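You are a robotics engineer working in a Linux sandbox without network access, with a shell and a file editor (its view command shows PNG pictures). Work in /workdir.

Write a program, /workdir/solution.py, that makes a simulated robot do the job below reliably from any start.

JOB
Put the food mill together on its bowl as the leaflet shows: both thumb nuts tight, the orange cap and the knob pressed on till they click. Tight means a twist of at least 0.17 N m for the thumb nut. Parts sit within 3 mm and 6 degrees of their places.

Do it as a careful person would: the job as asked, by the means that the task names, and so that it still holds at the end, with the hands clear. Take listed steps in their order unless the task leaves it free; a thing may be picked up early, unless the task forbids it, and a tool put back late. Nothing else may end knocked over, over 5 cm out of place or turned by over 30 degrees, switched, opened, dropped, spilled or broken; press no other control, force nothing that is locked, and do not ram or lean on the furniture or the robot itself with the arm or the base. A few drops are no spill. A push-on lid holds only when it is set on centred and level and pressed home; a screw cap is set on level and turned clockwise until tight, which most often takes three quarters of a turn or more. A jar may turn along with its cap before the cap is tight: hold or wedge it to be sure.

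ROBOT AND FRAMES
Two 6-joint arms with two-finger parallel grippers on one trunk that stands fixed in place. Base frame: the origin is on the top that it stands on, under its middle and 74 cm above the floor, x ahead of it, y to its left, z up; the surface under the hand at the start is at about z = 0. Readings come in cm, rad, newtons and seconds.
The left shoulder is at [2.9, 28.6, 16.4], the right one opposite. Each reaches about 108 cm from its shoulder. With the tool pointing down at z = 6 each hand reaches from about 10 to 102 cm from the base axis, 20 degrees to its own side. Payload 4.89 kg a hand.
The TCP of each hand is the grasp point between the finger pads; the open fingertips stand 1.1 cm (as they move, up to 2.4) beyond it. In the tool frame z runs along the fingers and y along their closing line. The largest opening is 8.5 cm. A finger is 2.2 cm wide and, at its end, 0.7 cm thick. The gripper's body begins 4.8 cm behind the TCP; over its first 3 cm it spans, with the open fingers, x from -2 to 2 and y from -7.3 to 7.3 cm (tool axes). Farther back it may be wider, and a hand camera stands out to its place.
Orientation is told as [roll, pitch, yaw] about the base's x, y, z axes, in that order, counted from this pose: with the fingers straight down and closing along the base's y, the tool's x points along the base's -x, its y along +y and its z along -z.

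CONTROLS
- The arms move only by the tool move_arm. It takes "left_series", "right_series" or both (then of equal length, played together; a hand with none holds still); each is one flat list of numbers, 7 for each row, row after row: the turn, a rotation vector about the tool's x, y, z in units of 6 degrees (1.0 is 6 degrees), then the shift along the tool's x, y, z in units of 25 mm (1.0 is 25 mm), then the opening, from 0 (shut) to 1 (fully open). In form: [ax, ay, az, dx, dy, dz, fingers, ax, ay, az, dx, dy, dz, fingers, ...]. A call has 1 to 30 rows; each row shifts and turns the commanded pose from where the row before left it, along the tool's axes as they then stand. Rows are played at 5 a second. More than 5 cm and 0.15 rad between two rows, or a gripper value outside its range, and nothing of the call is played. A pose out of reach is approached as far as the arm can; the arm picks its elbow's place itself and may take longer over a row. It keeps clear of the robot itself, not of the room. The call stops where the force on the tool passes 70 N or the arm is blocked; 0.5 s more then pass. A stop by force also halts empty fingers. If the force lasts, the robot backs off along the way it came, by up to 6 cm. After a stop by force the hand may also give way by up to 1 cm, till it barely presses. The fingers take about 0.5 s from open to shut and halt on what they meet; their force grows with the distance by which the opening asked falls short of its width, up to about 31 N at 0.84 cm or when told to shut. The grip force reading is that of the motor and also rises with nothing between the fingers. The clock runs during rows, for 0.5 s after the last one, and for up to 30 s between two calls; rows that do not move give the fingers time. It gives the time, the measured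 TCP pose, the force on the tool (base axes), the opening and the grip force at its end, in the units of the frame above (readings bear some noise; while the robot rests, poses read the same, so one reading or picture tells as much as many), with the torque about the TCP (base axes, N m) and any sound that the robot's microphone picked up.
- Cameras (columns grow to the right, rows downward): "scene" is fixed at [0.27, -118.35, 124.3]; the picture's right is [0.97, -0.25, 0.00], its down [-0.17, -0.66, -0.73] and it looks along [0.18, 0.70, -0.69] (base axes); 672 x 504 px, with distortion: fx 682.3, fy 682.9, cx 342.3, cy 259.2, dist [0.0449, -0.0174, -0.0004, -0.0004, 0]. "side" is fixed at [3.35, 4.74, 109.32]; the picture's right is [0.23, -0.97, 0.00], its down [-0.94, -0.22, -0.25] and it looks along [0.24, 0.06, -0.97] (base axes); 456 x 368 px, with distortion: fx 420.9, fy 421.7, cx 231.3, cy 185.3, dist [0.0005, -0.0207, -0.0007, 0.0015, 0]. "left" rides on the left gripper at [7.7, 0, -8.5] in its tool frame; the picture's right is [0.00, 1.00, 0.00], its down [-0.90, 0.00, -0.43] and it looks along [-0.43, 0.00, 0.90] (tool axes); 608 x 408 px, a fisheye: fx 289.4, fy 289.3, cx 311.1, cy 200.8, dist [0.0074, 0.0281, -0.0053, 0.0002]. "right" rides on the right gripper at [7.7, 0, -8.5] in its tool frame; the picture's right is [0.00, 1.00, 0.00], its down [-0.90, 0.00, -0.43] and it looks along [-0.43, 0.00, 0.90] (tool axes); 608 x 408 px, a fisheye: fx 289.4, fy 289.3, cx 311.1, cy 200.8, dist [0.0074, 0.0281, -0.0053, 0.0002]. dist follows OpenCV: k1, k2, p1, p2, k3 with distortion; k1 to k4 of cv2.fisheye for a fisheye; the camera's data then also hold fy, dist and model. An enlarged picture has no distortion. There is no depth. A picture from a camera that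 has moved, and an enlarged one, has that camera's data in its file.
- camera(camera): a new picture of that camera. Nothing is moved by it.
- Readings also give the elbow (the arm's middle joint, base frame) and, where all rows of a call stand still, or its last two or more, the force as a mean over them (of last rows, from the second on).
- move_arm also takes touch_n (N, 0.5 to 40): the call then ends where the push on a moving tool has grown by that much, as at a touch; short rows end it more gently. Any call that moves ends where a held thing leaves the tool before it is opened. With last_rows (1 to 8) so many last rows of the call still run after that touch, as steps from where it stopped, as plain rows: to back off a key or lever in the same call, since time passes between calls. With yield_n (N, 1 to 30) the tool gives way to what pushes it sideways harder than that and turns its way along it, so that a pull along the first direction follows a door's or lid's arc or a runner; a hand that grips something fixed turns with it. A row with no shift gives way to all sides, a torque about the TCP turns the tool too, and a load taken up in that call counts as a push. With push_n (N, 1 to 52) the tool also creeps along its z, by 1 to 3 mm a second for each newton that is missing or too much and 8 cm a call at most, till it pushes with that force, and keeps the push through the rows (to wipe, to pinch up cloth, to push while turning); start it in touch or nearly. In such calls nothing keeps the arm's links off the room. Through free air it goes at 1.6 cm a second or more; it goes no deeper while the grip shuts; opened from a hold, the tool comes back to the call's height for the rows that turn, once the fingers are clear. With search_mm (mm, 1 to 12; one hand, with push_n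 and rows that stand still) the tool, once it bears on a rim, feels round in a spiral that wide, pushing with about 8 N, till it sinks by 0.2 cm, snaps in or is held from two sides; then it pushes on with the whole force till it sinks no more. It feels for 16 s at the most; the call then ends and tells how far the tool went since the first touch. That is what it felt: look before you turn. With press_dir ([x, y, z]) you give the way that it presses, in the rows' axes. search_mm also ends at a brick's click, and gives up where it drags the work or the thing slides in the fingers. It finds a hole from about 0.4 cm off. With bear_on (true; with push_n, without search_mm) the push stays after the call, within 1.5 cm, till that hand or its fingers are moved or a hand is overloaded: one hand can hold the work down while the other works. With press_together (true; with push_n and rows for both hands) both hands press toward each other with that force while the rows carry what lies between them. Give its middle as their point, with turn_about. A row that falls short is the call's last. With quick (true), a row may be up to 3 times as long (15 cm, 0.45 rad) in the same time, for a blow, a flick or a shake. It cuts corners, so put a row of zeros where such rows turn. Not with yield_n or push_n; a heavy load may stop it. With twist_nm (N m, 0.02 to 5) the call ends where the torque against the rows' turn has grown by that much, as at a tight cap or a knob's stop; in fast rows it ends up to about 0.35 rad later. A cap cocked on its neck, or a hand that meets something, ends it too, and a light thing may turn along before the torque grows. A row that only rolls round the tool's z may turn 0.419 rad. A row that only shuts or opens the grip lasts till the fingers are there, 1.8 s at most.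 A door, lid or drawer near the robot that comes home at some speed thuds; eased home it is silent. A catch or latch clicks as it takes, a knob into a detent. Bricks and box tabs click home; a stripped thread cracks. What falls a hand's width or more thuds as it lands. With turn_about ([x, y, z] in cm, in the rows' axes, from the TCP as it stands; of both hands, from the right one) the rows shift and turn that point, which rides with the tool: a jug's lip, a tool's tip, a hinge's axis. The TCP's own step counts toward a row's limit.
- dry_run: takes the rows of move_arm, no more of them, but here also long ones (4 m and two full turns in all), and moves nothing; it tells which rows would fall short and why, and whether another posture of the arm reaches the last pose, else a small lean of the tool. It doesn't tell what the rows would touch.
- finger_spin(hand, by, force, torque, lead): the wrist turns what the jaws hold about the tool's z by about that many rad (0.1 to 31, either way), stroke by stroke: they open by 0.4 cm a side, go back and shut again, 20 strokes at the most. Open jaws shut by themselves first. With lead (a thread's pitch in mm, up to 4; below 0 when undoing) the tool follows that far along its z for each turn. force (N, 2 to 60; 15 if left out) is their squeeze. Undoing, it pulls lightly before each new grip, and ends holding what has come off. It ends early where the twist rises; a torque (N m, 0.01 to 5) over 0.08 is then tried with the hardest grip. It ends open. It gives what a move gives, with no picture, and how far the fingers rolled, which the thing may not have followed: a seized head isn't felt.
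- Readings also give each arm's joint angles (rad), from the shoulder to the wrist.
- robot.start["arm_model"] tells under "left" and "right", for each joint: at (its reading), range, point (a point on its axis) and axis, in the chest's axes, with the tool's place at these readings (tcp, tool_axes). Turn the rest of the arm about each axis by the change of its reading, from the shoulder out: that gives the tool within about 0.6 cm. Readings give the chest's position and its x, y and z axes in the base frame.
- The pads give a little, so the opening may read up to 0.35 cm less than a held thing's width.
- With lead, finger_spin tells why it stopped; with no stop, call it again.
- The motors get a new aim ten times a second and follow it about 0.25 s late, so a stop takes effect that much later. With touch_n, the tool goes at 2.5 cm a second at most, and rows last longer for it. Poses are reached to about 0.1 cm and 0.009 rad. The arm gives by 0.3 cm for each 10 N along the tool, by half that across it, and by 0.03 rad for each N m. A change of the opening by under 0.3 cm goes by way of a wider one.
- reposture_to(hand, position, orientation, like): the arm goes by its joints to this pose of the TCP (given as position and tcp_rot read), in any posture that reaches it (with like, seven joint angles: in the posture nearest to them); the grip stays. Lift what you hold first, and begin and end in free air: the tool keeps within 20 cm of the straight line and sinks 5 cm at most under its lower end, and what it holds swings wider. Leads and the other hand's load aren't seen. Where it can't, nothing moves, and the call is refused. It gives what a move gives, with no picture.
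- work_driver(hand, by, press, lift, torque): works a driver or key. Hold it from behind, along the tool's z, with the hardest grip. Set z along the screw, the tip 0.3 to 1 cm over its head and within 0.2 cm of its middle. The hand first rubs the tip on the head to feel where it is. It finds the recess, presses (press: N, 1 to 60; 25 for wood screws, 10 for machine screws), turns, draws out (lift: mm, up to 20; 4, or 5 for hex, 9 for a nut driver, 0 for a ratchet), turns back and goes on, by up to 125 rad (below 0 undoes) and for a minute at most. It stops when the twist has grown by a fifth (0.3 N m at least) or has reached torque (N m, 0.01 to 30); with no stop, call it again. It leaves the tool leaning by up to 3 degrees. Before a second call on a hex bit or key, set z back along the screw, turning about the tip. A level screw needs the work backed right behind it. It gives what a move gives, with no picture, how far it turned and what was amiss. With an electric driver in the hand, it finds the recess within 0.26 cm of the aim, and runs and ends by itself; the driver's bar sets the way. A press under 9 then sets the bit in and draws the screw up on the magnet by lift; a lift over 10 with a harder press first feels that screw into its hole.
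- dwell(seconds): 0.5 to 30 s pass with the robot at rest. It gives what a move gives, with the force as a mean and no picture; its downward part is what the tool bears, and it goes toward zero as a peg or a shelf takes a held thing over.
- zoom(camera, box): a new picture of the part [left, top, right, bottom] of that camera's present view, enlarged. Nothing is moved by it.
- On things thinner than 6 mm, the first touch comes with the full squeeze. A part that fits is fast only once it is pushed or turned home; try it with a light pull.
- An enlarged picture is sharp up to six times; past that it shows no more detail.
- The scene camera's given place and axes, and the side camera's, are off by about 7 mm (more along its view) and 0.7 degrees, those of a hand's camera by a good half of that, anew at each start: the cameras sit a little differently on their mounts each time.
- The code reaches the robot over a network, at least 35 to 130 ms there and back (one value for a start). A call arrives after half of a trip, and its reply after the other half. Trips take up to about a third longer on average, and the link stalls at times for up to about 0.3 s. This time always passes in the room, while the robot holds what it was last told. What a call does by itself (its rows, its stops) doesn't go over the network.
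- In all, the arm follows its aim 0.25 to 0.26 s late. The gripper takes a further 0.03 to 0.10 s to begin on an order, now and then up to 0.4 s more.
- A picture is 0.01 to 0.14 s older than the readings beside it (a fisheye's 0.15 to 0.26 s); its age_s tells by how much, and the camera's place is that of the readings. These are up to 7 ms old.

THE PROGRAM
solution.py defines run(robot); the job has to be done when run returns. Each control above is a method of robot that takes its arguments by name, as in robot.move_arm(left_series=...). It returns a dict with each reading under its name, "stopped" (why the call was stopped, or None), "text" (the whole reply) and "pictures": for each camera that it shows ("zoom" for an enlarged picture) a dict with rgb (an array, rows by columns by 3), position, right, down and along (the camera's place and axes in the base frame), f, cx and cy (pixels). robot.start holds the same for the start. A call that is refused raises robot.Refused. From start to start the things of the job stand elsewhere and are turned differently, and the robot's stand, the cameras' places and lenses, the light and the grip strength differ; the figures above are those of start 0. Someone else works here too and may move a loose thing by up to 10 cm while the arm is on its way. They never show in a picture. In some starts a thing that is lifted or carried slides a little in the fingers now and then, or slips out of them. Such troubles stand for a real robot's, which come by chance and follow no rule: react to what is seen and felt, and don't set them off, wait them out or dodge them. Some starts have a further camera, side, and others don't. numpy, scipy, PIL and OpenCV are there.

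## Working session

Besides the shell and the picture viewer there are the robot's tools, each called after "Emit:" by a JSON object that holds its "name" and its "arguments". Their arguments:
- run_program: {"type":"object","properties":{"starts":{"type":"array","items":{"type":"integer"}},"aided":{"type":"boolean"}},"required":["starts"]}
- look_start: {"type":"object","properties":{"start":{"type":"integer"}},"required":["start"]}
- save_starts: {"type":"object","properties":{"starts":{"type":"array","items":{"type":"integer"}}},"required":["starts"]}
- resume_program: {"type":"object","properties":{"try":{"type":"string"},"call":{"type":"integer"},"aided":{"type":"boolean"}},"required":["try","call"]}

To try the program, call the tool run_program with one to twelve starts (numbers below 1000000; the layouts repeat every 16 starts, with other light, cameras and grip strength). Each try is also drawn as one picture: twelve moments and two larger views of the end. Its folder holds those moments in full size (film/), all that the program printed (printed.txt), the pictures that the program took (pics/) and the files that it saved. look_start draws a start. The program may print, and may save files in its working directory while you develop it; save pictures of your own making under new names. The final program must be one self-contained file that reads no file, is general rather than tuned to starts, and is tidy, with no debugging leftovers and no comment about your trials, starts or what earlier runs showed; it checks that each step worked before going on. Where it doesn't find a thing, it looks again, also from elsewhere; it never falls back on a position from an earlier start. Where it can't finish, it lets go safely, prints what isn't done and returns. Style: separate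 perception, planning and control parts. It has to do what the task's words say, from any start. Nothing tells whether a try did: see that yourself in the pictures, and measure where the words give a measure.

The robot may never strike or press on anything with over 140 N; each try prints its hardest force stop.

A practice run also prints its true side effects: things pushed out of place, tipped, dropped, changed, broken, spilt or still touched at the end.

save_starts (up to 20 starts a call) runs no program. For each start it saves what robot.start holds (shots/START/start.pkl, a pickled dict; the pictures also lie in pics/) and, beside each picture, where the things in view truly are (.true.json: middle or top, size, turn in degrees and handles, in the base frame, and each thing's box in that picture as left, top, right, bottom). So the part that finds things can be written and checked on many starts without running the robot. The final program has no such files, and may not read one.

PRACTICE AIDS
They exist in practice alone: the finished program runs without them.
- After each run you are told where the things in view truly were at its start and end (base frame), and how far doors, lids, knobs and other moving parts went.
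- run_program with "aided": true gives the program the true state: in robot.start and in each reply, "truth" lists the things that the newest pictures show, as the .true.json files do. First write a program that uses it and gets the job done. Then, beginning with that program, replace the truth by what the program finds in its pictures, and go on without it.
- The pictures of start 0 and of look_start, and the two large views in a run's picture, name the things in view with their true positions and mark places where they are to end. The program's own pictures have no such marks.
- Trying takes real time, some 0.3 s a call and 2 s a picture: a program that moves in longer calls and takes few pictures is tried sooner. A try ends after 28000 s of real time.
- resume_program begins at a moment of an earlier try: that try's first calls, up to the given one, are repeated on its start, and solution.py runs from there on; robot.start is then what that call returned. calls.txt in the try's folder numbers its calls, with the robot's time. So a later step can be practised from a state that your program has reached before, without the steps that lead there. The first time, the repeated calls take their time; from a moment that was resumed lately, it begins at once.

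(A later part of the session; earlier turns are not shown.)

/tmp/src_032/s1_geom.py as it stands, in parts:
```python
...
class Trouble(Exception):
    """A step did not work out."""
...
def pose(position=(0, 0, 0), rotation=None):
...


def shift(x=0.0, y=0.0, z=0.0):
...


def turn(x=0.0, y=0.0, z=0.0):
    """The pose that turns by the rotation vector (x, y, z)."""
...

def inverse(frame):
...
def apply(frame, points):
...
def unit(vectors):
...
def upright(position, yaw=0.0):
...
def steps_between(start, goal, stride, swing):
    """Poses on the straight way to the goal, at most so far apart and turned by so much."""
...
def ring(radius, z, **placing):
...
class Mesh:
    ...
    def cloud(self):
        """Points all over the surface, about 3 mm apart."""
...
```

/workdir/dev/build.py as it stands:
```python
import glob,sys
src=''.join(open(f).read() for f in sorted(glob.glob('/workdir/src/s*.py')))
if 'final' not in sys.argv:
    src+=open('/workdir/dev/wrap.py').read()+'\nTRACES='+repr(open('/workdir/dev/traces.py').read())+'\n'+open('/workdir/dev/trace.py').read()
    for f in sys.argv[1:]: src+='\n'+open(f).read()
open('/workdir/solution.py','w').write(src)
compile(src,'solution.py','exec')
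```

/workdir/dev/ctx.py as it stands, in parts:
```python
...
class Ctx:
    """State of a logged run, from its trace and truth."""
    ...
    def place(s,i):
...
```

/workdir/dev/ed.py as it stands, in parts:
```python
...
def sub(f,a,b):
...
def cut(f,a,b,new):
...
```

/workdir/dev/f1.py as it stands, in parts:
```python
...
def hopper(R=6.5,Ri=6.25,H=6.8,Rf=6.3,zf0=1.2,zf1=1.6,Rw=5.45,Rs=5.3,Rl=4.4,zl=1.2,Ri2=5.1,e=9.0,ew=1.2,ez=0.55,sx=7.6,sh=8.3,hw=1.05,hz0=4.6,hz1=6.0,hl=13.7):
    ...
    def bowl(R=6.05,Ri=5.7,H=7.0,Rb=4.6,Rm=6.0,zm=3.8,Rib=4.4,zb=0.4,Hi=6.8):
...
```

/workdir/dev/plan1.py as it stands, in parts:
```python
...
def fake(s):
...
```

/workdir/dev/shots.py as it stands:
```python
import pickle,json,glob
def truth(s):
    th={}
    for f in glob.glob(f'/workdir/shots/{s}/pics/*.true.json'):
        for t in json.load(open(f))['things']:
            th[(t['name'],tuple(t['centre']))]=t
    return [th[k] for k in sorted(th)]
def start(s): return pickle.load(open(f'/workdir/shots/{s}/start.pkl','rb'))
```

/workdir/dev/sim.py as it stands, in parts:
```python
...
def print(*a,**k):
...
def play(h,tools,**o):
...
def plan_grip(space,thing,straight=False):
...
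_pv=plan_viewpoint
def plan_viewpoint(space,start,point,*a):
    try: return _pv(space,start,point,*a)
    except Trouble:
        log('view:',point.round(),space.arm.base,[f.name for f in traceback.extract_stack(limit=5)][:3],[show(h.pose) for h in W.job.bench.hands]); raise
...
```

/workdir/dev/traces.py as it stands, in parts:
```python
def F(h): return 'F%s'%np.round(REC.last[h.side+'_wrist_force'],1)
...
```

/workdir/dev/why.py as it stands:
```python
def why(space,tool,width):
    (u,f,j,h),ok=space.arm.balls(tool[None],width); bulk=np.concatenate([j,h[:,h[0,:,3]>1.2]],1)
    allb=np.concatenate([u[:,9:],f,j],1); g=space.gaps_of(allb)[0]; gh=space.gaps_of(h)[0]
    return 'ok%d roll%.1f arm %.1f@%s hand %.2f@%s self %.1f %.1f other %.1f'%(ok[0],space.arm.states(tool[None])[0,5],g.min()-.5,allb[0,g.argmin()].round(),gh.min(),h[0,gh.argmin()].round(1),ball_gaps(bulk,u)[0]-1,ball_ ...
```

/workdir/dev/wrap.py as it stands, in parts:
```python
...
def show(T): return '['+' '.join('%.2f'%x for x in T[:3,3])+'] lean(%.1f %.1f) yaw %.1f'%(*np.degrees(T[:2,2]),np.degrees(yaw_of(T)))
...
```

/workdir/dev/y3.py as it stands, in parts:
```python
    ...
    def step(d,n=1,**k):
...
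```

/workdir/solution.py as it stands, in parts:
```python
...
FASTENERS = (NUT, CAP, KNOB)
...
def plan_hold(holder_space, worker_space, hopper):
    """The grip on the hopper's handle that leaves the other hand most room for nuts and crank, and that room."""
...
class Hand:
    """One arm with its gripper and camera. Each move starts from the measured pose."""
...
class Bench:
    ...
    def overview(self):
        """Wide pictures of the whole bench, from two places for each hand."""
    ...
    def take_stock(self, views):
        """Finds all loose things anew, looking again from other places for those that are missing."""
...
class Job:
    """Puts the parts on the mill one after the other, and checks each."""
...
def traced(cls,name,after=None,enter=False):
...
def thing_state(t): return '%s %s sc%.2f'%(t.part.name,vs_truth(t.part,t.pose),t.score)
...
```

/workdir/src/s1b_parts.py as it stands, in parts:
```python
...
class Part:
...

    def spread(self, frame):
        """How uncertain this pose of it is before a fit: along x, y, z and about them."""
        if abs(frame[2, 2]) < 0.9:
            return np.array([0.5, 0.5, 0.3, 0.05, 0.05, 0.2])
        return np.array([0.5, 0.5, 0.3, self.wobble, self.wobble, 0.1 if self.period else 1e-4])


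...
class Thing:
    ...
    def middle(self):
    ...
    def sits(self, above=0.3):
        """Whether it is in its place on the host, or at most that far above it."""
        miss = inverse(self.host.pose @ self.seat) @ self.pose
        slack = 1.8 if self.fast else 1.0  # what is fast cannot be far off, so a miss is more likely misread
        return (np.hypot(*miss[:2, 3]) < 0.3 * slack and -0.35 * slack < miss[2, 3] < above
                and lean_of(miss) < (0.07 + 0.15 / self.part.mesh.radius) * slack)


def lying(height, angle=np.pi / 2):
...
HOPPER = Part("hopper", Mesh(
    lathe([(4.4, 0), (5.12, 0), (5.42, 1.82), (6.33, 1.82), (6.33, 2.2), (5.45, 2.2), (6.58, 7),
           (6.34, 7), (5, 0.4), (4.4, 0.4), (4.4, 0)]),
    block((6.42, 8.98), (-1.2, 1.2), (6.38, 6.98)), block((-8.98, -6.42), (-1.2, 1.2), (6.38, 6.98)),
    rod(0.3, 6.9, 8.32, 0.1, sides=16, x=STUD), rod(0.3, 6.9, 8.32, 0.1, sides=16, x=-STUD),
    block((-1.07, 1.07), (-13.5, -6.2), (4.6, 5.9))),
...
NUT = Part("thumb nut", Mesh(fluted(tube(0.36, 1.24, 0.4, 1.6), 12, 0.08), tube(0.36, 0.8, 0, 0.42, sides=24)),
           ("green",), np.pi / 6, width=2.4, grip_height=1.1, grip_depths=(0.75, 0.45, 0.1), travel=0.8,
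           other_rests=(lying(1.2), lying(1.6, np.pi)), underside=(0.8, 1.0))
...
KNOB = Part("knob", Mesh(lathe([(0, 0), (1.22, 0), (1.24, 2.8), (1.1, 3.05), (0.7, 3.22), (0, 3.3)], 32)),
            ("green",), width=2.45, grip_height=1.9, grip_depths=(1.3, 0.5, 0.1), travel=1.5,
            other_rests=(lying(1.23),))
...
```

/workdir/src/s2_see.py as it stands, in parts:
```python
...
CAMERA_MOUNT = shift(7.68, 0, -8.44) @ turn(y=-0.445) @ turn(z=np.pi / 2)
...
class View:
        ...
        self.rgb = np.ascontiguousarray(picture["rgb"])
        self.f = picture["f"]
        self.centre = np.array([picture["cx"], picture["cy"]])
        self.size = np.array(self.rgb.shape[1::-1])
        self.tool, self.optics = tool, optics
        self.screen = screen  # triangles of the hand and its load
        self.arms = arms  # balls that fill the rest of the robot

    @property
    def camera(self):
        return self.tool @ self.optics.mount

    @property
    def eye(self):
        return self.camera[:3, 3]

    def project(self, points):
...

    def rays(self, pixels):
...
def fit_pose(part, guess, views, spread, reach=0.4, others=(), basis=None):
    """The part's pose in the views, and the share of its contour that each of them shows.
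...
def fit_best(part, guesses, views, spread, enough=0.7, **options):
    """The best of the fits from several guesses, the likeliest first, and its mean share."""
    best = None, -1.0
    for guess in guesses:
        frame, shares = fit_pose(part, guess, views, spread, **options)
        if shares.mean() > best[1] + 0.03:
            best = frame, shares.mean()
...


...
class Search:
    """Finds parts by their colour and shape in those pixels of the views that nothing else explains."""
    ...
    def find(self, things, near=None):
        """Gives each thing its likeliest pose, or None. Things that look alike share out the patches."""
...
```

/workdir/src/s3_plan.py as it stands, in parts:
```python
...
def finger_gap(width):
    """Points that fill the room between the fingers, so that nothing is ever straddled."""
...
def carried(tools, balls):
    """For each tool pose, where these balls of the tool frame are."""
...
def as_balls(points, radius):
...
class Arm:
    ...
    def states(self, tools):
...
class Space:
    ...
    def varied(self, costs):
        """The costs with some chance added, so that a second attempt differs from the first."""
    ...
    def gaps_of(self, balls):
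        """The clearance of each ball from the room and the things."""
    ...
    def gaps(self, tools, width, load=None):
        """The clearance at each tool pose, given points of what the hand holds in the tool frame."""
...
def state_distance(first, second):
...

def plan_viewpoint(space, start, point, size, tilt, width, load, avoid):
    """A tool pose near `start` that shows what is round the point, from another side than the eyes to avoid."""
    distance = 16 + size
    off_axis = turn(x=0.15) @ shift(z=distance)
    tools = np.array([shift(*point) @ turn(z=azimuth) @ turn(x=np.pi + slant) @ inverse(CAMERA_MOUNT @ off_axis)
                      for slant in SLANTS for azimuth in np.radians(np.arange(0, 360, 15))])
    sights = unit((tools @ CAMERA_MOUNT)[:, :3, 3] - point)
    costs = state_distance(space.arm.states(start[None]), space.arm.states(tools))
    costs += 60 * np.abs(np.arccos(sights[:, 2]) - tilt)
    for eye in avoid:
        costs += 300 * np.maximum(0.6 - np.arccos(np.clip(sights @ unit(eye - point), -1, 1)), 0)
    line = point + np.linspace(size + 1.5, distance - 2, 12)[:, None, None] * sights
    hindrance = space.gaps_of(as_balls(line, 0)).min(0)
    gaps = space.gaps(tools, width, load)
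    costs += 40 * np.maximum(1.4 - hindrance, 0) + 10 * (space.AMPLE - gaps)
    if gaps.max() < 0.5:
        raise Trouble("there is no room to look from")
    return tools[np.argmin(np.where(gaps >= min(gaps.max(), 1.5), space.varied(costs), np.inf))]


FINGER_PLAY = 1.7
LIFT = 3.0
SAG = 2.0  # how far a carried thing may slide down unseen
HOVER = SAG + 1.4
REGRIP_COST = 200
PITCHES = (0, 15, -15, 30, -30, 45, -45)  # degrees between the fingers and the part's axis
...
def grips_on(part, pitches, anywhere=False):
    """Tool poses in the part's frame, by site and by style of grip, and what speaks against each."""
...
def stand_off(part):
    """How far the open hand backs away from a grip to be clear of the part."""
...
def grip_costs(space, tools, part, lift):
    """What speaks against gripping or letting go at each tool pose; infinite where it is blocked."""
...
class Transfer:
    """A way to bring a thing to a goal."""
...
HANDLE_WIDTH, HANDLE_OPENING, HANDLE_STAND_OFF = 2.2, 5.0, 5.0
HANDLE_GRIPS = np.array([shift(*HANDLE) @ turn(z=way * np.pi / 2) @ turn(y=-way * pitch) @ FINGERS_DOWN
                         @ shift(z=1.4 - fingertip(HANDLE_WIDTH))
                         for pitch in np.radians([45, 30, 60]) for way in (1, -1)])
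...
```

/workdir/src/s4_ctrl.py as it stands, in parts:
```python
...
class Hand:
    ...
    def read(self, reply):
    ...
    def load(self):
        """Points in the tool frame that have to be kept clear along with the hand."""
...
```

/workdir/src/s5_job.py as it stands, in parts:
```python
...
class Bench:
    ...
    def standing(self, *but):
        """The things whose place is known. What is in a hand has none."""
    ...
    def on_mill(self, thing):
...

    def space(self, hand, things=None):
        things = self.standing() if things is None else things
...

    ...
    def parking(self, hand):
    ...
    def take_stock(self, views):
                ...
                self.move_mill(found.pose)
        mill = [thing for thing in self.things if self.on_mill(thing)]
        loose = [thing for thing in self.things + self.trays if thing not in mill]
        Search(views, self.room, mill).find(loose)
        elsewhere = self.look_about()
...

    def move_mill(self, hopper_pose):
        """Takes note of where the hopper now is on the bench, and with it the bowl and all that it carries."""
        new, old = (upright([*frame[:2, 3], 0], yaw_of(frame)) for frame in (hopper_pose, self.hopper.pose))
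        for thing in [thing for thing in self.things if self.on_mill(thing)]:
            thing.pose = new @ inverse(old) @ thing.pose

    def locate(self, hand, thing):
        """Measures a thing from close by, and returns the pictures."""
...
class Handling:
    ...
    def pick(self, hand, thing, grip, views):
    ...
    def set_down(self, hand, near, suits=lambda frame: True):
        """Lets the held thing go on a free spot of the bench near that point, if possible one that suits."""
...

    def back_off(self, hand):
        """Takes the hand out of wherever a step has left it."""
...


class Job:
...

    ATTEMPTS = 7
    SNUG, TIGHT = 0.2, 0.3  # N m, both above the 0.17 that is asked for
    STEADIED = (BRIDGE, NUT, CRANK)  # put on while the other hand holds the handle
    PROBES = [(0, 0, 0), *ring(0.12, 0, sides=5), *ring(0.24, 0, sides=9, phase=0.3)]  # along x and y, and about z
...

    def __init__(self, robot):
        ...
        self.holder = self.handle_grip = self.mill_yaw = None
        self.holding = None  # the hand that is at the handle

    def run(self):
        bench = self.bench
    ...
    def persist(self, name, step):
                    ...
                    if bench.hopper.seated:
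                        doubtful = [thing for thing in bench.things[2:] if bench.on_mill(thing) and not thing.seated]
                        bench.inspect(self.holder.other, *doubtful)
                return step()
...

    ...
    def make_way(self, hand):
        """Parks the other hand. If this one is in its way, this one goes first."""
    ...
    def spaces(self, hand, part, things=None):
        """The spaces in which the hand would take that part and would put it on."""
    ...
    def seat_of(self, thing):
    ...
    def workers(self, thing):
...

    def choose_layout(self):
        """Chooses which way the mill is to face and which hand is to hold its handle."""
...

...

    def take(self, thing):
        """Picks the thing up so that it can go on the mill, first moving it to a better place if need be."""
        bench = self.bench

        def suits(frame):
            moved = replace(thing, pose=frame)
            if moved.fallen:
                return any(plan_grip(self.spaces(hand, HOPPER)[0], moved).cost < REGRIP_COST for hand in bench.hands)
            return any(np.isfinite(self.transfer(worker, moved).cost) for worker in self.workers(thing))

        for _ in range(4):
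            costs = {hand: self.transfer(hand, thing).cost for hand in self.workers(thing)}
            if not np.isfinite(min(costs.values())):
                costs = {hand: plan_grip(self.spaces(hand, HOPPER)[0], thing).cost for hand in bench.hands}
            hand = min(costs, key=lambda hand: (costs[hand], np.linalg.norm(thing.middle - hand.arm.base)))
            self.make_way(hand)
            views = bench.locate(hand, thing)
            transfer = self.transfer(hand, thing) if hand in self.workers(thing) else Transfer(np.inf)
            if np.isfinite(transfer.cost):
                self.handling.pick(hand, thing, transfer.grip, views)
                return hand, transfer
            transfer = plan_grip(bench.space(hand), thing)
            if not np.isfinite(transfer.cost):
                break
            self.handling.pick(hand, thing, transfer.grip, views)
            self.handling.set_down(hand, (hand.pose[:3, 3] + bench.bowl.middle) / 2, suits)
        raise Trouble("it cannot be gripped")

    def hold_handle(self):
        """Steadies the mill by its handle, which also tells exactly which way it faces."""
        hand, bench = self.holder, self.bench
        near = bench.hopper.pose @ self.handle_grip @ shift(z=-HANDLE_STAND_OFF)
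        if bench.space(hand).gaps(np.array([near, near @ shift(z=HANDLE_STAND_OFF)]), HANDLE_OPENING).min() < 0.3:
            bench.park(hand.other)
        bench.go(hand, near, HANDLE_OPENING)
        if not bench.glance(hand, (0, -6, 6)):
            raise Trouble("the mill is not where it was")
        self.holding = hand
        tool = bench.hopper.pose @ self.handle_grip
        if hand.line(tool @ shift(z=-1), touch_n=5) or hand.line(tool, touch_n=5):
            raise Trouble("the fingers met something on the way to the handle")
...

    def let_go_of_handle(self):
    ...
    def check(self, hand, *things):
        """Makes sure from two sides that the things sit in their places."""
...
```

View /workdir/v/p.png

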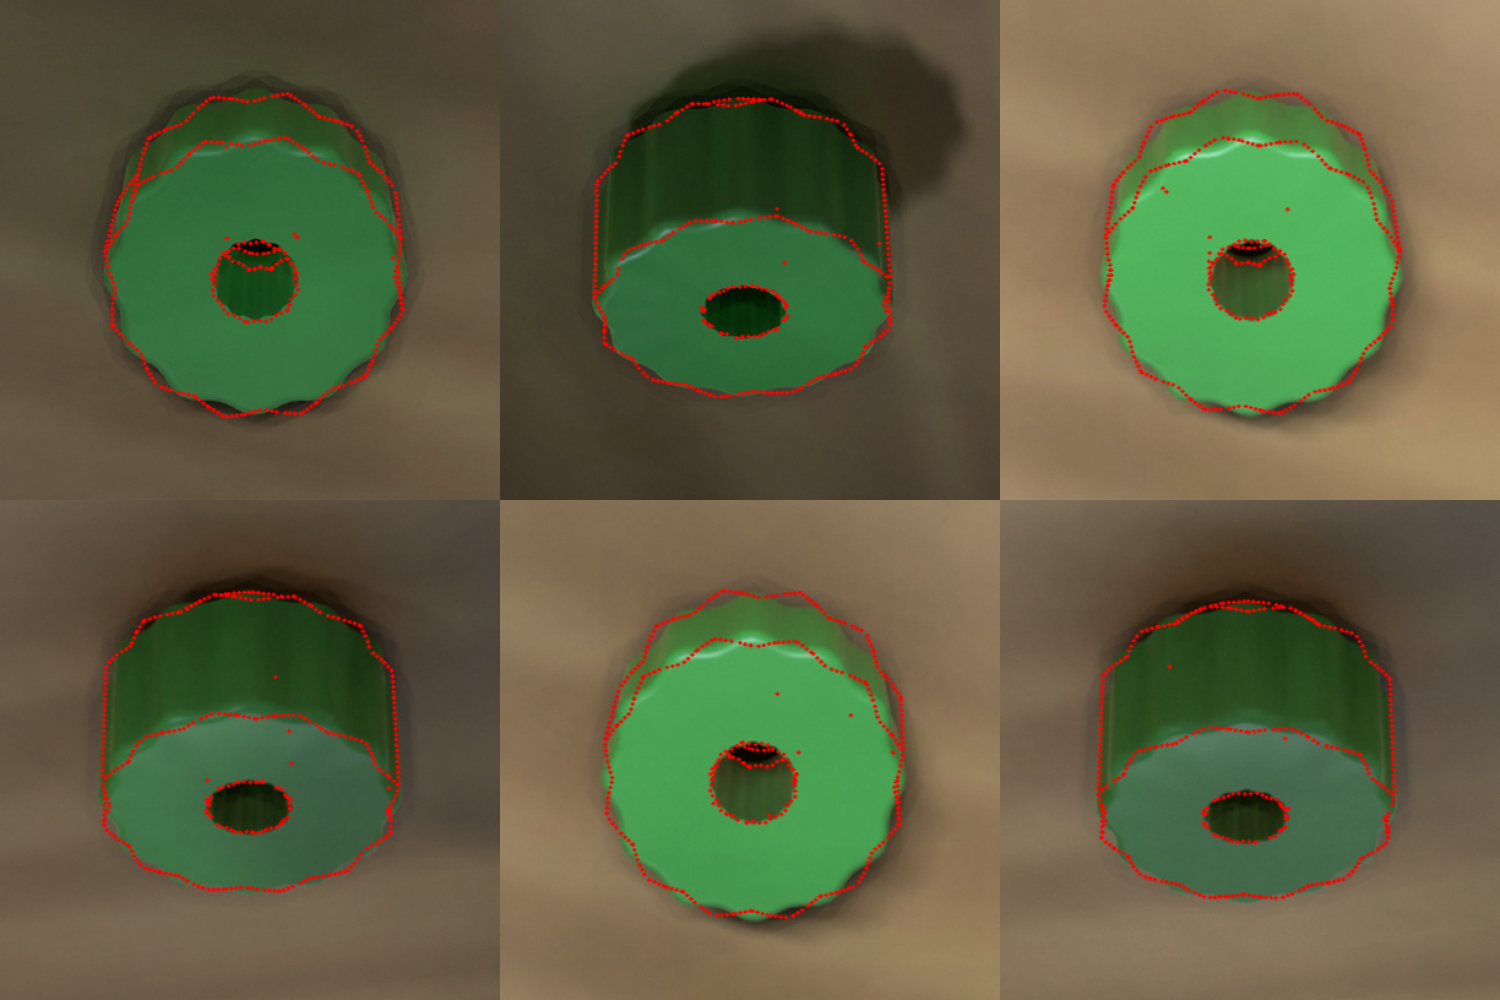

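```bash
cd /workdir; cp -r src /tmp/src_034; cat dev/ed.py; cat > dev/q4.py <<'E'
exec(open('/workdir/dev/plan1.py').read().split('if __name__')[0]); exec(open('/workdir/dev/why.py').read())
job=fake(64); b=job.bench; job.holder=b.left; job.mill_yaw=np.radians(169); job.handle_grip=HANDLE_GRIPS[0]
for t in b.things[1:6]: t.pose=job.seat_of(t); t.seated=True
nut=b.things[6]; nut.pose=upright([28.55,16.65,0])
for h in b.hands:
    sp=job.spaces(h,HOPPER)[0]; g=plan_grip(sp,nut); print(h.side,g.cost, g.grip is not None and show(nut.pose@g.grip))
    try: print(show(plan_viewpoint(sp,h.pose,nut.middle,NUT.mesh.radius,.3,8.54,finger_gap(8.54),[])))
    except Trouble as e: print(e)
    for pitch in (15,30,45,52,60):
        g,_=grips_on(NUT,(pitch,-pitch),True); tl=(nut.pose@g).reshape(-1,4,4); tl=tl[tl[:,2,2]<-.3]
        gp=np.min([sp.gaps(m@tl@shift(z=-k),NUT.width+FINGER_PLAY) for m,k in ((np.eye(4),0),(np.eye(4),stand_off(NUT)),(shift(z=3),0))],0); k=gp.argmax()
        print('  ',pitch,'%.2f'%gp[k],why(sp,tl[k],4.1),'| lifted',why(sp,shift(z=3)@tl[k],4.1))
E
OMP_NUM_THREADS=1 python3 dev/q4.py
```

```text
G='src/s1_geom.py'; T='src/s1b_parts.py'; S='src/s2_see.py'; P='src/s3_plan.py'; C='src/s4_ctrl.py'; J='src/s5_job.py'
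def sub(f,a,b):
    s=open(f).read(); assert s.count(a)==1,(f,a,s.count(a)); open(f,'w').write(s.replace(a,b))
def cut(f,a,b,new):
    s=open(f).read(); assert s.count(a)==1,(f,a,s.count(a)); i=s.index(a); j=s.index(b,i+1) if b else len(s); open(f,'w').write(s[:i]+new+s[j:])
left inf False
there is no room to look from
   15 -2.22 ok1 roll2.9 arm -0.4@[25. 18. 16.  5.] hand -2.22@[25.5 17.5 12.9  4.6] self 3.3 11.3 other 32.4 | lifted ok1 roll2.9 arm 2.2@[25. 18. 19.  5.] hand -0.95@[28.9 19.7  9.8  1.1] self 4.9 11.3 other 32.1
   30 -1.44 ok1 roll2.7 arm 1.3@[36. 19. 14.  5.] hand -1.44@[32.1 22.4  9.6  2.6] self 16.3 13.8 other 34.6 | lifted ok1 roll2.7 arm 2.5@[ 4. 28. 31.  5.] hand -1.11@[30.6 22.6 10.2  1.7] self 17.2 13.8 other 33.9
   45 -0.29 ok1 roll-0.4 arm 1.8@[38. 22. 12.  5.] hand -0.08@[28.2 19.6  1.5  0.6] self 16.6 15.0 other 37.9 | lifted ok1 roll-0.4 arm 2.5@[ 7. 28. 30.  5.] hand -0.29@[30.3 14.5  5.3  0.6] self 16.7 15.0 other 36.5
   52 -0.05 ok1 roll-0.5 arm 1.8@[37. 25. 11.  5.] hand 0.13@[35.4 23.5  8.6  4.6] self 14.6 15.9 other 39.9 | lifted ok1 roll-0.5 arm 2.2@[37. 25. 14.  5.] hand -0.05@[35.4 23.5 11.6  4.6] self 14.0 15.9 other 38.1
   60 -0.44 ok1 roll-0.6 arm 2.5@[13. 30. 30.  5.] hand -0.44@[31.9 29.2  3.2  3.2] self 5.4 17.2 other 42.1 | lifted ok1 roll-0.6 arm 2.5@[11. 29. 31.  5.] hand 0.07@[30.7 24.5  8.8  2.6] self 6.5 17.2 other 37.7
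right inf False
there is no room to look from
   15 -2.13 ok1 roll-1.3 arm 0.5@[26. 19. 16.  5.] hand -2.13@[30.  21.7 10.6  2.6] self 25.5 5.0 other 1.6 | lifted ok1 roll-1.3 arm 2.5@[ -3. -29.  28.   5.] hand -1.55@[31.  21.7 10.9  1.7] self 25.4 5.0 other 0.9
   30 -1.44 ok1 roll-2.6 arm 1.3@[36. 19. 14.  5.] hand -1.44@[32.1 22.4  9.6  2.6] self 25.1 14.2 other 9.8 | lifted ok1 roll-2.6 arm 0.6@[47.  3. 31.  5.] hand -1.11@[30.6 22.6 10.2  1.7] self 25.1 14.2 other 9.7
   45 -0.33 ok1 roll0.3 arm 1.8@[38. 22. 12.  5.] hand -0.08@[28.2 19.6  1.5  0.6] self 25.3 13.7 other 9.4 | lifted ok1 roll0.3 arm 0.3@[52. 11. 30.  5.] hand -0.29@[30.3 14.5  5.3  0.6] self 25.3 13.7 other 9.1
   52 -0.05 ok1 roll0.1 arm 1.8@[37. 25. 11.  5.] hand 0.13@[35.4 23.5  8.6  4.6] self 23.9 11.2 other 6.3 | lifted ok1 roll0.1 arm 1.7@[52. 17. 28.  5.] hand -0.05@[35.4 23.5 11.6  4.6] self 23.1 11.0 other 5.7
   60 -0.62 ok1 roll0.2 arm 2.5@[  4. -23.  23.   5.] hand -0.62@[39.5 23.   3.   3.2] self 23.3 13.0 other 11.5 | lifted ok1 roll0.2 arm 2.2@[49.  8. 28.  4.] hand -0.34@[30.3 14.5  4.9  0.6] self 22.6 12.9 other 10.9
```

```bash
cd /workdir; ls runs | cut -d_ -f1 | uniq -c | tail -12; cat > dev/q5.py <<'E'
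exec(open('/workdir/dev/lib.py').read())
import os
for d in sorted(glob.glob('runs/0[23]*')):
    if not os.path.exists(d+'/log.pkl') or '033' in d or int(d[5:8])<25: continue
    log=pickle.load(open(d+'/log.pkl','rb')); tr=open(d+'/trace.txt').read() if os.path.exists(d+'/trace.txt') else ''
    for i,(n,k,r) in enumerate(log):
        if 'held thing left' in (r.get('stopped') or ''):
            side='left' if '(left' in r['stopped'] else 'right'
            prev=next(x for _,_,x in log[i-1::-1] if 'time' in x)
            rows=len(k.get(side+'_series',[]))//7
            what=re.findall(r'#%d t\d+ PRINT (.*?):'%i,tr)
            print(d[5:],i,what,r['stopped'][:18],'of',rows,prev[side+'_position'],'->',r[side+'_position'],'dt %.1f'%(r['time']-prev['time']))
E
python3 dev/q5.py
```

```text
      1 022
      4 023
     12 024
      1 025
      1 026
      1 028
     12 029
     12 030
      1 031
     12 032
      6 033
     12 034
029_start24 507 ['bridge bar'] stopped in row 7 ( of 16 [39.12, -10.88, 18.94] -> [35.35, -18.94, 22.39] dt 2.3
029_start26 220 ['bridge bar', 'while freeing the hands', 'while freeing the hands', 'while freeing the hands'] stopped in row 2 ( of 0 [35.07, -17.93, 6.38] -> [35.08, -17.93, 6.36] dt 1.1
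029_start27 106 ['sieve disc'] stopped in row 8 ( of 28 [31.02, 18.86, 6.93] -> [28.1, 29.59, 18.0] dt 7.5
030_start48 137 ['paddle'] stopped in row 9 ( of 17 [11.06, -10.58, 9.42] -> [16.63, 0.73, 19.61] dt 2.8
030_start56 143 ['sieve disc'] stopped in row 2 ( of 8 [28.9, 32.41, 6.51] -> [28.88, 32.41, 6.54] dt 1.0
032_start48 400 ['thumb nut'] stopped in row 14  of 16 [20.0, -8.02, 5.61] -> [29.36, 1.67, 19.0] dt 3.4
032_start63 416 [] stopped in row 1 ( of 18 [42.9, 11.28, 6.04] -> [42.9, 11.28, 6.04] dt 1.0
034_start64 283 ['thumb nut'] stopped in row 10  of 20 [44.62, 12.82, 5.73] -> [37.53, 12.82, 17.15] dt 5.5
```

```bash
cd /workdir; cat > dev/q4.py <<'E'
exec(open('/workdir/dev/plan1.py').read().split('if __name__')[0]); exec(open('/workdir/dev/why.py').read())
import os
if os.environ.get('PT'): PITCHES=PITCHES+(53,-53)
s,side,yaw=int(sys.argv[1]),sys.argv[2],float(sys.argv[3])
job=fake(s); b=job.bench; job.holder=getattr(b,side); job.mill_yaw=np.radians(yaw); job.handle_grip=HANDLE_GRIPS[0]
for t in b.things[1:6]: t.pose=job.seat_of(t); t.seated=True
for t in b.things[6:]: t.pose=None
print('bowl',b.bowl.middle.round(),'handle at',yaw-90)
for k,rest,lab in ((6,np.eye(4),'nut'),(6,NUT.other_rests[0],'nut lying'),(10,KNOB.other_rests[0],'knob lying')):
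    th=b.things[k]; print(lab)
    for r in (6.6,7.7,9,11,13.5):
        row=''
        for a in range(-180,180,15):
            f=upright([0,0,0],np.radians(a*7.))@rest; p=apply(b.hopper.pose,r*np.array([np.sin(np.radians(a)),-np.cos(np.radians(a)),0])); p[2]=0
            th.pose=shift(*(p-apply(f,th.part.mesh.middle))*[1,1,0])@f
            if any((np.abs(apply(inverse(o.pose),p)[:2])<o.part.mesh.high[:2]+1).all() for o in b.trays):
                if not any((np.abs(apply(inverse(o.pose),p)[:2])<o.part.mesh.high[:2]-1.8).all() for o in b.trays): row+=' '; continue
                th.pose=shift(z=.4)@th.pose
            c='#'
            for h in b.hands:
                sp=job.spaces(h,HOPPER)[0]
                if np.isfinite(plan_grip(sp,th).cost):
                    try: plan_viewpoint(sp,h.pose,th.middle,th.part.mesh.radius,.3,8.54,finger_gap(8.54),[]); c='.'; break
                    except Trouble: c='v'
            row+=c
        print('%5.1f %s'%(r,row),flush=True)
    th.pose=None
print(' '*6+' '*12+'^')
E
export OMP_NUM_THREADS=1; time (timeout 560 python3 dev/q4.py 64 left 169 > /tmp/a.txt & timeout 560 python3 dev/q4.py 68 right 10 > /tmp/b.txt; wait); paste /tmp/a.txt /tmp/b.txt | expand -t 40
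```

```text
bowl [28.  9.  4.] handle at 79.0       bowl [23. 10.  4.] handle at -80.0
nut                                     nut
  6.6 .....###..#############.            6.6 ###############..####.##
  7.7 ...........##########...            7.7 ##############..........
  9.0 ...........# ####.#.....            9.0 ..#######...............
 11.0 ..........#  ###..#.....           11.0 .....####.... ..........
 13.5 . ........ . ##....#....           13.5 .....###v....  .........
nut lying                               nut lying
  6.6 #.#.#####.###########.#.            6.6 ###############.#.#.#.##
  7.7 #.#.#.#.#.###########.#.            7.7 #########.#####.#.#.#.#.
  9.0 #.......#.## ########.#.            9.0 #########.#..##.#...#.#.
 11.0 ..........#  ####.###.#.           11.0 ##.#####.###. #.......#.
 13.5 . ........ . ##...##.#..           13.5 .#..#####....  .........
knob lying                              knob lying
  6.6 #.#######.###########.##            6.6 ###############.###.####
  7.7 #.#.#.#.#.###########.#.            7.7 ###############.###.#.#.
  9.0 #.#...#.#.## ########.#.            9.0 #########.#..##.#.#.#.#.
 11.0 .......#..#  ####.###.#.           11.0 ########.###. #.....#.#.
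 13.5 . #....#.. . ##...####..           13.5 .#..#####....  .........
                  ^                                       ^
real	4m12.856s
user	7m18.210s
sys	0m51.284s
```

```bash
cd /workdir; cat > /tmp/e1.py <<'E'
exec(open('dev/ed.py').read())
# flutes out of phase
sub(S,'''    best = None, -1.0
    for guess in guesses:
        frame, shares = fit_pose(part, guess, views, spread, **options)
''','''    best = None, -1.0
    for guess in (guess @ turn(z=phase) for guess in guesses for phase in part.phases):
        frame, shares = fit_pose(part, guess, views, spread, **options)
''')
sub(G,'''    def spread(self, frame):''','''    @property
    def phases(self):
        """The turns about its axis that a fit has to start from, so that any flutes fall into step."""
        return (0, self.period / 2) if 0 < self.period < 1 else (0,)

    def spread(self, frame):''')
sub(G,'''        """Whether it is in its place on the host, or at most that far above it."""
        miss = inverse(self.host.pose @ self.seat) @ self.pose
        slack = 1.8 if self.fast else 1.0  # what is fast cannot be far off, so a miss is more likely misread
        return (np.hypot(*miss[:2, 3]) < 0.3 * slack and''','''        """Whether it is in its place on the host, or at most that far above it.

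        Its post or the rim round it centres whatever is this close and this low.
        """
        miss = inverse(self.host.pose @ self.seat) @ self.pose
        slack = 1.8 if self.fast else 1.0  # what is fast cannot be far off, so a miss is more likely misread
        return (np.hypot(*miss[:2, 3]) < 0.55 and''')
cut(P,'def plan_viewpoint(','FINGER_PLAY = 1.7','''def plan_viewpoint(space, start, point, size, tilt, width, load, avoid):
    """A tool pose near `start` that shows what is round the point, from another side than the eyes to avoid."""
    for distance in (16 + size, 21 + size, 27 + size):
        off_axis = turn(x=0.15) @ shift(z=distance)
        tools = np.array([shift(*point) @ turn(z=azimuth) @ turn(x=np.pi + slant) @ inverse(CAMERA_MOUNT @ off_axis)
                          for slant in SLANTS for azimuth in np.radians(np.arange(0, 360, 15))])
        gaps = space.gaps(tools, width, load)
        if gaps.max() > 0.5:
            break
    else:
        raise Trouble("there is no room to look from")
    sights = unit((tools @ CAMERA_MOUNT)[:, :3, 3] - point)
    costs = state_distance(space.arm.states(start[None]), space.arm.states(tools))
    costs += 60 * np.abs(np.arccos(sights[:, 2]) - tilt)
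    for eye in avoid:
        costs += 300 * np.maximum(0.6 - np.arccos(np.clip(sights @ unit(eye - point), -1, 1)), 0)
    line = point + np.linspace(size + 1.5, distance - 2, 12)[:, None, None] * sights
    hindrance = space.gaps_of(as_balls(line, 0)).min(0)
    costs += 40 * np.maximum(1.4 - hindrance, 0) + 10 * (space.AMPLE - gaps)
    return tools[np.argmin(np.where(gaps >= min(gaps.max(), 1.5), space.varied(costs), np.inf))]


''')
open(P,'a').write('''

def can_slide(space, start, goal, grip):
    """Whether the mill can be slid by its handle between these poses of the hopper. The space is without the mill."""
    frames = np.array([start, *steps_between(start, goal, 1.0, 0.1)])
    bowl = [ring(radius, z - start[2, 3]) for radius, z in ((5.2, 0.7), (5.7, 2.2), (6.1, 3.6))]
    gaps = space.gaps_of(carried(frames, as_balls(np.concatenate([*bowl, HOPPER.mesh.cloud[::10]]), 0))).min(1)
    needed = np.minimum(gaps[0] - 0.15 + 0.3 * np.linalg.norm(frames[:, :3, 3] - start[:3, 3], axis=1), 0.6)
    tools = np.concatenate([frames @ grip, [goal @ grip @ shift(z=-HANDLE_STAND_OFF)]])
    return (gaps >= needed).all() and space.gaps(tools, HANDLE_OPENING).min() > 0.3


def places_aside(hopper, point):
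    """Poses of the hopper further from the point, with what speaks against each, the nearest first."""
    away = unit((hopper[:3, 3] - point) * [1, 1, 0])
    places = [(8 * reach + 40 * abs(angle), shift(*offset) @ hopper @ turn(z=angle))
              for reach in (2, 5, 8, 11, 14) for offset in ring(reach, 0, sides=16) if offset @ away > 0.2 * reach
              for angle in (0, 0.5, -0.5, 1, -1)]
    return sorted(places, key=lambda place: place[0])
''')
sub(J,'''        self.holding = None  # the hand that is at the handle
''','''        self.holding = None  # the hand that is at the handle
        self.mill_home = None  # where the hopper belongs, while the mill is slid aside
''')
sub(J,'''    def choose_layout(self):''','''    def grip_costs(self, thing, things=None):
        """For each hand, what speaks against its best grip on the thing."""
        return {hand: plan_grip(self.spaces(hand, HOPPER, things)[0], thing).cost for hand in self.bench.hands}

    def choose_hand(self, thing):
        """The hand that can best put the thing on, or failing that best pick it up. None if neither can."""
        costs = {hand: self.transfer(hand, thing).cost for hand in self.workers(thing)}
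        if not np.isfinite(min(costs.values())):
            costs = self.grip_costs(thing)
        hand = min(costs, key=lambda hand: (costs[hand], np.linalg.norm(thing.middle - hand.arm.base)))
        return hand if np.isfinite(costs[hand]) else None

    def can_slide_to(self, goal):
        bench = self.bench
        space = self.spaces(self.holder, HOPPER, bench.standing(*bench.mill))[0]
        return can_slide(space, bench.hopper.pose, goal, self.handle_grip)

    def choose_place_aside(self, thing):
        """Where to slide the hopper so that the thing can be gripped with room to spare, or None."""
        bench = self.bench
        best = np.inf, None
        for cost, goal in places_aside(bench.hopper.pose, thing.middle):
            if cost + 20 < best[0] and self.can_slide_to(goal):
                move = shift(*unit(thing.middle - goal[:3, 3]) * [1, 1, 0]) @ goal @ inverse(bench.hopper.pose)
                things = [*bench.standing(*bench.mill), *(replace(part, pose=move @ part.pose) for part in bench.mill)]
                best = min(best, (cost + min(self.grip_costs(thing, things).values()), goal), key=lambda entry: entry[0])
        return best[1]

    def choose_layout(self):''')
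cut(J,'    def take(self, thing):','    def hold_handle(self):','''    def take(self, thing):
        """Picks the thing up so that it can go on the mill, first moving it to a better place if need be."""
        bench = self.bench

        def suits(frame):
            moved = replace(thing, pose=frame)
            if moved.fallen:
                return min(self.grip_costs(moved).values()) < REGRIP_COST
            return any(np.isfinite(self.transfer(worker, moved).cost) for worker in self.workers(thing))

        for _ in range(5):
            if self.mill_home is None and (hand := self.choose_hand(thing)):
                self.make_way(hand)
                views = bench.locate(hand, thing)
                transfer = self.transfer(hand, thing) if hand in self.workers(thing) else Transfer(np.inf)
                if np.isfinite(transfer.cost):
                    self.handling.pick(hand, thing, transfer.grip, views)
                    return hand, transfer
                if self.handling.move(hand, thing, views, (thing.middle + bench.bowl.middle) / 2, suits):
                    continue
            self.dig_out(thing)
        raise Trouble("it cannot be gripped")

    def dig_out(self, thing):
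        """Gets a thing out from close beside the mill, which is slid aside for that and then back again."""
        bench = self.bench

        def is_clear(frame):
            return np.linalg.norm((frame - home)[:2, 3]) > self.ELBOW_ROOM

        home = bench.hopper.pose if self.mill_home is None else self.mill_home
        if self.mill_home is None and (not bench.hopper.seated or thing.raised or is_clear(thing.pose)):
            raise Trouble("it cannot be gripped")
        if not is_clear(thing.pose):
            if (goal := self.choose_place_aside(thing)) is not None:
                self.mill_home = home
                self.slide_mill(goal)
            costs = self.grip_costs(thing)
            hand = min(costs, key=costs.get)
            self.make_way(hand)
            if not self.handling.move(hand, thing, bench.locate(hand, thing), bench.parking(hand)[:3, 3], is_clear):
                raise Trouble("it is too close to the mill to be gripped")
        way_back = steps_between(bench.hopper.pose, home, 1.0, 0.1)
        if (goal := next(filter(self.can_slide_to, way_back[::-1]), None)) is not None:
            self.slide_mill(goal)
        self.mill_home = None

    def slide_mill(self, goal):
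        """Slides the mill over the bench by its handle, until the hopper has this pose."""
        bench, hand = self.bench, self.holder
        self.make_way(hand)
        self.hold_handle()
        grip = inverse(bench.hopper.pose) @ hand.pose
        hand.play([frame @ grip for frame in steps_between(bench.hopper.pose, goal, 0.4, 0.03)], touch_n=20)
        bench.move_mill(hand.pose @ inverse(grip))
        self.let_go_of_handle()
        self.check(hand, bench.hopper)

''')
sub(J,'''    def back_off(self, hand):''','''    def move(self, hand, thing, views, near, suits):
        """Picks the thing up in any way and sets it down near that point. Tells whether it could be gripped."""
        transfer = plan_grip(self.bench.space(hand), thing)
        if np.isfinite(transfer.cost):
            self.pick(hand, thing, transfer.grip, views)
            self.set_down(hand, near, suits)
        return np.isfinite(transfer.cost)

    def back_off(self, hand):''')
sub(J,'''    def space(self, hand, things=None):''','''    @property
    def mill(self):
        """The bowl and all that it carries."""
        return [thing for thing in self.things if self.on_mill(thing)]

    def space(self, hand, things=None):''')
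sub(J,'''        mill = [thing for thing in self.things if self.on_mill(thing)]
        loose = [thing for thing in self.things + self.trays if thing not in mill]
        Search(views, self.room, mill).find(loose)''','''        loose = [thing for thing in self.things + self.trays if not self.on_mill(thing)]
        Search(views, self.room, self.mill).find(loose)''')
sub(J,'''        for thing in [thing for thing in self.things if self.on_mill(thing)]:
            thing.pose = new''','''        for thing in self.mill:
            thing.pose = new''')
sub(J,'''                        doubtful = [thing for thing in bench.things[2:] if bench.on_mill(thing) and not thing.seated]
''','''                        doubtful = [thing for thing in bench.mill[2:] if not thing.seated]
''')
sub(J,'''    ATTEMPTS = 7
''','''    ATTEMPTS = 7
    ELBOW_ROOM = 17.0  # from the mill's axis, beyond which it does not hinder the gripping of a part
''')
E
python3 /tmp/e1.py && python3 dev/build.py && cat dev/drop.py
```

```text
Traceback (most recent call last):
  File "/tmp/e1.py", line 10, in <module>
    sub(G,'''    def spread(self, frame):''','''    @property
    ~~~^^^^^^^^^^^^^^^^^^^^^^^^^^^^^^^^^^^^^^^^^^^^^^^^^^^^^^
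        def phases(self):
        ^^^^^^^^^^^^^^^^^
    ...<2 lines>...
    
    
        def spread(self, frame):''')
        ^^^^^^^^^^^^^^^^^^^^^^^^^^^^
  File "<string>", line 3, in sub
AssertionError: ('src/s1_geom.py', '    def spread(self, frame):', 0)
```

```bash
cd /workdir; cp /tmp/src_034/*.py src/; sed -i 's/^sub(G,/sub(T,/' /tmp/e1.py; python3 /tmp/e1.py && python3 dev/build.py && cat dev/drop.py; python3 - <<'E'
import pickle
log=pickle.load(open('/workdir/runs/034_start64/log.pkl','rb'))
print(log[0][2].keys()); print(log[312][2].keys(), log[311][0], log[311][2].keys()); print({k:v for k,v in log[0][2]['pictures']['left'].items()})
E
sed -n 280,292p runs/034_start64/calls.txt | cut -c1-150
```

```text
# ---- practice harness: drops parts once, to try the recovery ----
DROP_RNG=None; DROPPED=set()
_pick=Handling.pick
def _pick_and_drop(s,hand,thing,grip,views):
    global DROP_RNG
    _pick(s,hand,thing,grip,views)
    if DROP_RNG is None: DROP_RNG=np.random.default_rng(int(abs(REC.start['left_position'][0]*100+REC.start['left_wrist_force'][0]*1000))+len(REC.log))
    if thing in DROPPED: return
    DROPPED.add(thing); r=DROP_RNG
    if r.random()>DROP_CHANCE.get(thing.part.name,0): return
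    space=s.bench.space(hand); small=thing.part.mesh.radius<4
    for k in range(200):
        tilt=r.uniform(-1,1)*(1.0 if small else 0.25)
        c=apply(hand.pose@hand.held_at,thing.part.mesh.middle)
        goal=shift(*r.uniform(-3,3,2),r.uniform(2,8))@pose(c,hand.pose[:3,:3])@turn(y=tilt)@turn(x=r.uniform(-1,1)*(0.7 if small else 0.1))@inverse(pose(c,hand.pose[:3,:3]))@hand.pose
        if space.gaps(goal,hand.width+2,hand.load)[0]>1.5: break
    else: return
    s.bench.go(hand,goal); say('DROP',thing.part.name,show(hand.pose@hand.held_at))
    hand.set_opening(hand.width+1.5); hand.set_opening(0); say('DROP FAILED')
Handling.pick=_pick_and_drop
DROP_CHANCE={'sleeve':.5,'thumb nut':.7,'crank':1,'orange cap':1,'knob':.8,'sieve disc':.3,'paddle':.4,'bridge bar':.4,'hopper':.25}
dict_keys(['stopped', 'text', 'time', 'left_position', 'left_tcp_rot', 'left_wrist_force', 'left_wrist_torque', 'left_gripper_width', 'left_finger_force', 'left_joint angles', 'left_elbow', 'right_position', 'right_tcp_rot', 'right_wrist_force', 'right_wrist_torque', 'right_gripper_width', 'right_finger_force', 'right_joint angles', 'right_elbow', 'chest position', 'chest axes', 'pictures', 'arm_model'])
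dict_keys(['stopped', 'text', 'time', 'left_position', 'left_tcp_rot', 'left_wrist_force', 'left_wrist_torque', 'left_gripper_width', 'left_finger_force', 'left_joint angles', 'left_elbow', 'right_position', 'right_tcp_rot', 'right_wrist_force', 'right_wrist_torque', 'right_gripper_width', 'right_finger_force', 'right_joint angles', 'right_elbow', "right joints allow a turn about the tool's z of", 'chest position', 'chest axes', 'pictures']) zoom dict_keys(['stopped', 'text', '1.76 times; it has an f, cx and cy of its own', 'pictures'])
{'position': array([42.82, 24.58, 39.47]), 'right': array([-2.0e-04,  1.0e+00, -1.1e-03]), 'down': array([9.022e-01, 6.000e-04, 4.312e-01]), 'along': array([ 0.4312, -0.001 , -0.9022]), 'f': 289.4, 'cx': 311.1, 'cy': 200.8, 'fy': 289.3, 'dist': array([ 0.0074,  0.0281, -0.0053,  0.0002]), 'model': 'fisheye', 'age_s': 0.23, 'rgb': None}
280 487.2 s move_arm
281 488.1 s move_arm
282 489.5 s move_arm
283 495.0 s move_arm
284 496.4 s move_arm
285 497.6 s move_arm
286 503.3 s move_arm
287 507.5 s move_arm
288 508.7 s move_arm
289 510.1 s move_arm
290 511.2 s dwell
291 511.3 s zoom
292 512.6 s move_arm
```

```bash
cd /workdir; cat > dev/resume.py <<'E'
"""usage: resume.py run start x y yaw n_seated holder -> /tmp/res.py, a harness that restores the state of a logged try"""
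exec(open('/workdir/dev/ctx.py').read())
run_,st=int(sys.argv[1]),int(sys.argv[2]); x,y,yaw=map(float,sys.argv[3:6]); c=Ctx(run_,st); s0=c.log[0][2]
L=lambda a:np.asarray(a).tolist()
D=dict(points={s:[L(s0['arm_model'][s]['point'][0])] for s in('left','right')},chest=L(s0['chest position']),
       lens={s:{k:s0['pictures'][s][k] for k in('f','cx','cy')} for s in('left','right')},
       optics={h.side:(L(h.optics.mount),L(h.optics.wood)) for h in c.b.hands},room=(float(c.b.room.back),float(c.b.room.left),L(c.b.room.leaflet)),mill=(x,y,yaw),n=int(sys.argv[6]),holder=sys.argv[7])
open('/tmp/res.py','w').write('D=%r\n'%D+'''
_hinit=Hand.__init__
def hinit(s,robot,side,sounds):
    robot.start=dict(robot.start,arm_model={k:{'point':v} for k,v in D['points'].items()},pictures={k:dict(v,rgb=np.zeros((408,608,3))) for k,v in D['lens'].items()}); robot.start['chest position']=D['chest']
    _hinit(s,robot,side,sounds); s.opening=s.width; s.optics.mount,s.optics.wood=map(np.array,D['optics'][side])
Hand.__init__=hinit
_jrun=Job.run
def jrun(j):
    b=j.bench; b.room.back,b.room.left=D['room'][:2]; b.room.leaflet=np.array(D['room'][2]); j.holder=getattr(b,D['holder']); j.mill_yaw=np.radians(D['mill'][2])
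    b.bowl.pose=upright([*D['mill'][:2],0])
    for t in b.things[1:D['n']+1]: t.pose=j.seat_of(t); t.seated=True; t.fast=t.part in FASTENERS
    b.get_bearings=lambda:b.take_stock(b.overview()) or setattr(j,'handle_grip',plan_hold(j.spaces(j.holder,HOPPER)[0],j.spaces(j.holder.other,HOPPER)[0],b.hopper.pose)[0])
    _jrun(j)
Job.run=jrun
''')
E
cat >> dev/traces.py <<'E'
traced(Job,'dig_out',None,True)
traced(Job,'choose_place_aside',lambda j,t:'from '+show(j.bench.hopper.pose))
traced(Job,'slide_mill',lambda j,g:thing_state(j.bench.hopper),True)
traced(Job,'let_go_of_handle',lambda j:F(j.holder) if j.holder else '') if False else None
E
sed -i '$d' dev/traces.py
OMP_NUM_THREADS=1 python3 dev/resume.py 34 64 27.46 9.0 169 5 left && python3 dev/build.py /tmp/res.py && tail -c 1500 solution.py | head -c 600
```

```text
ight': ([[0.0031081755926369867, -0.8996594975185949, -0.43658118118979267, 7.725141705286722], [0.9999768187934204, 0.00015136425299526728, 0.006807272923411965, 0.514], [-0.00605814495338616, -0.43659221891079575, 0.8996391127926083, -8.585764283841435], [0.0, 0.0, 0.0, 1.0]], [4.704753398895264, 0.495577335357666, 0.04653120040893555])}, 'room': (74.0, 72.5, [[0.9993908270190958, 0.03489949670250097, 0.0, 53.5], [-0.03489949670250097, 0.9993908270190958, 0.0, 7.5], [0.0, 0.0, 1.0, 0.0], [0.0, 0.0, 0.0, 1.0]]), 'mill': (27.46, 9.0, 169.0), 'n': 5, 'holder': 'left'}

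_hinit=Hand.__init__
def 
```

Emit:
{"name": "resume_program", "arguments": {"try": "034_start64", "call": 287}}

```text
start 64: the program ran to its end; ended at 548 s after 4 calls; force stops 0; side effects: none; picture: runs/035_start64/film.png
truly, at the start (base frame, cm): puree bowl middle [27.5, 8.9, 3.5], turned 100.0 degrees; mill hopper middle [42.8, 44.4, 4.6], turned 131.0 degrees; sieve disc middle [35.6, 24.8, 1.7], turned -90.0 degrees; mill paddle middle [12.3, -10.9, 4.7], turned 161.0 degrees; spacer sleeve middle [25.8, -35.4, 1.8], turned -9.0 degrees; bridge bar middle [35.0, -18.0, 1.6], turned -90.0 degrees; mill crank middle [42.7, 1.8, 1.2], turned -59.0 degrees; thumb nut middle [50.6, -18.3, 0.8], turned 64.0 degrees; thumb nut middle [44.4, 12.8, 0.8], turned -160.0 degrees; shaft cap middle [30.6, -34.2, 0.8], turned 89.0 degrees; crank knob middle [26.9, -2.2, 1.7], turned 168.0 degrees; food mill leaflet middle [62.5, 7.4, 13.3], turned -91.0 degrees; hopper tray middle [39.6, 33.7, 0.6], turned -90.0 degrees; crank tray middle [38.0, -18.0, 1.2], turned -90.0 degrees
truly, at the end (base frame, cm): puree bowl middle [27.5, 9.0, 3.5], turned 100.0 degrees; mill hopper middle [28.0, 12.4, 9.4], turned 169.0 degrees; sieve disc middle [27.3, 8.9, 6.9], turned -128.0 degrees; mill paddle middle [28.4, 8.7, 10.6], turned 169.0 degrees; spacer sleeve middle [25.7, -35.1, 1.8], turned -7.0 degrees; bridge bar middle [35.0, -18.0, 1.6], turned -90.0 degrees; mill crank middle [42.7, 1.8, 1.2], turned -59.0 degrees; thumb nut middle [50.6, -18.3, 0.8], turned 64.0 degrees; thumb nut middle [44.4, 12.8, 0.8], turned -160.0 degrees; shaft cap middle [30.6, -34.2, 0.8], turned 89.0 degrees; crank knob middle [26.9, -2.2, 1.7],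 turned 168.0 degrees; hopper tray middle [39.6, 33.7, 0.6], turned -90.0 degrees; crank tray middle [38.0, -18.0, 1.2], turned -90.0 degrees; folded yellow baby t-shirt middle [27.0, -65.5, 3.0], turned -89.0 degrees; folded yellow baby t-shirt middle [27.8, -65.2, 1.0], turned -91.0 degrees
Not done: thumb nut, thumb nut, crank, orange cap, knob.
calls 4 pics 0 cpu 37 wall 89 MB 108
```

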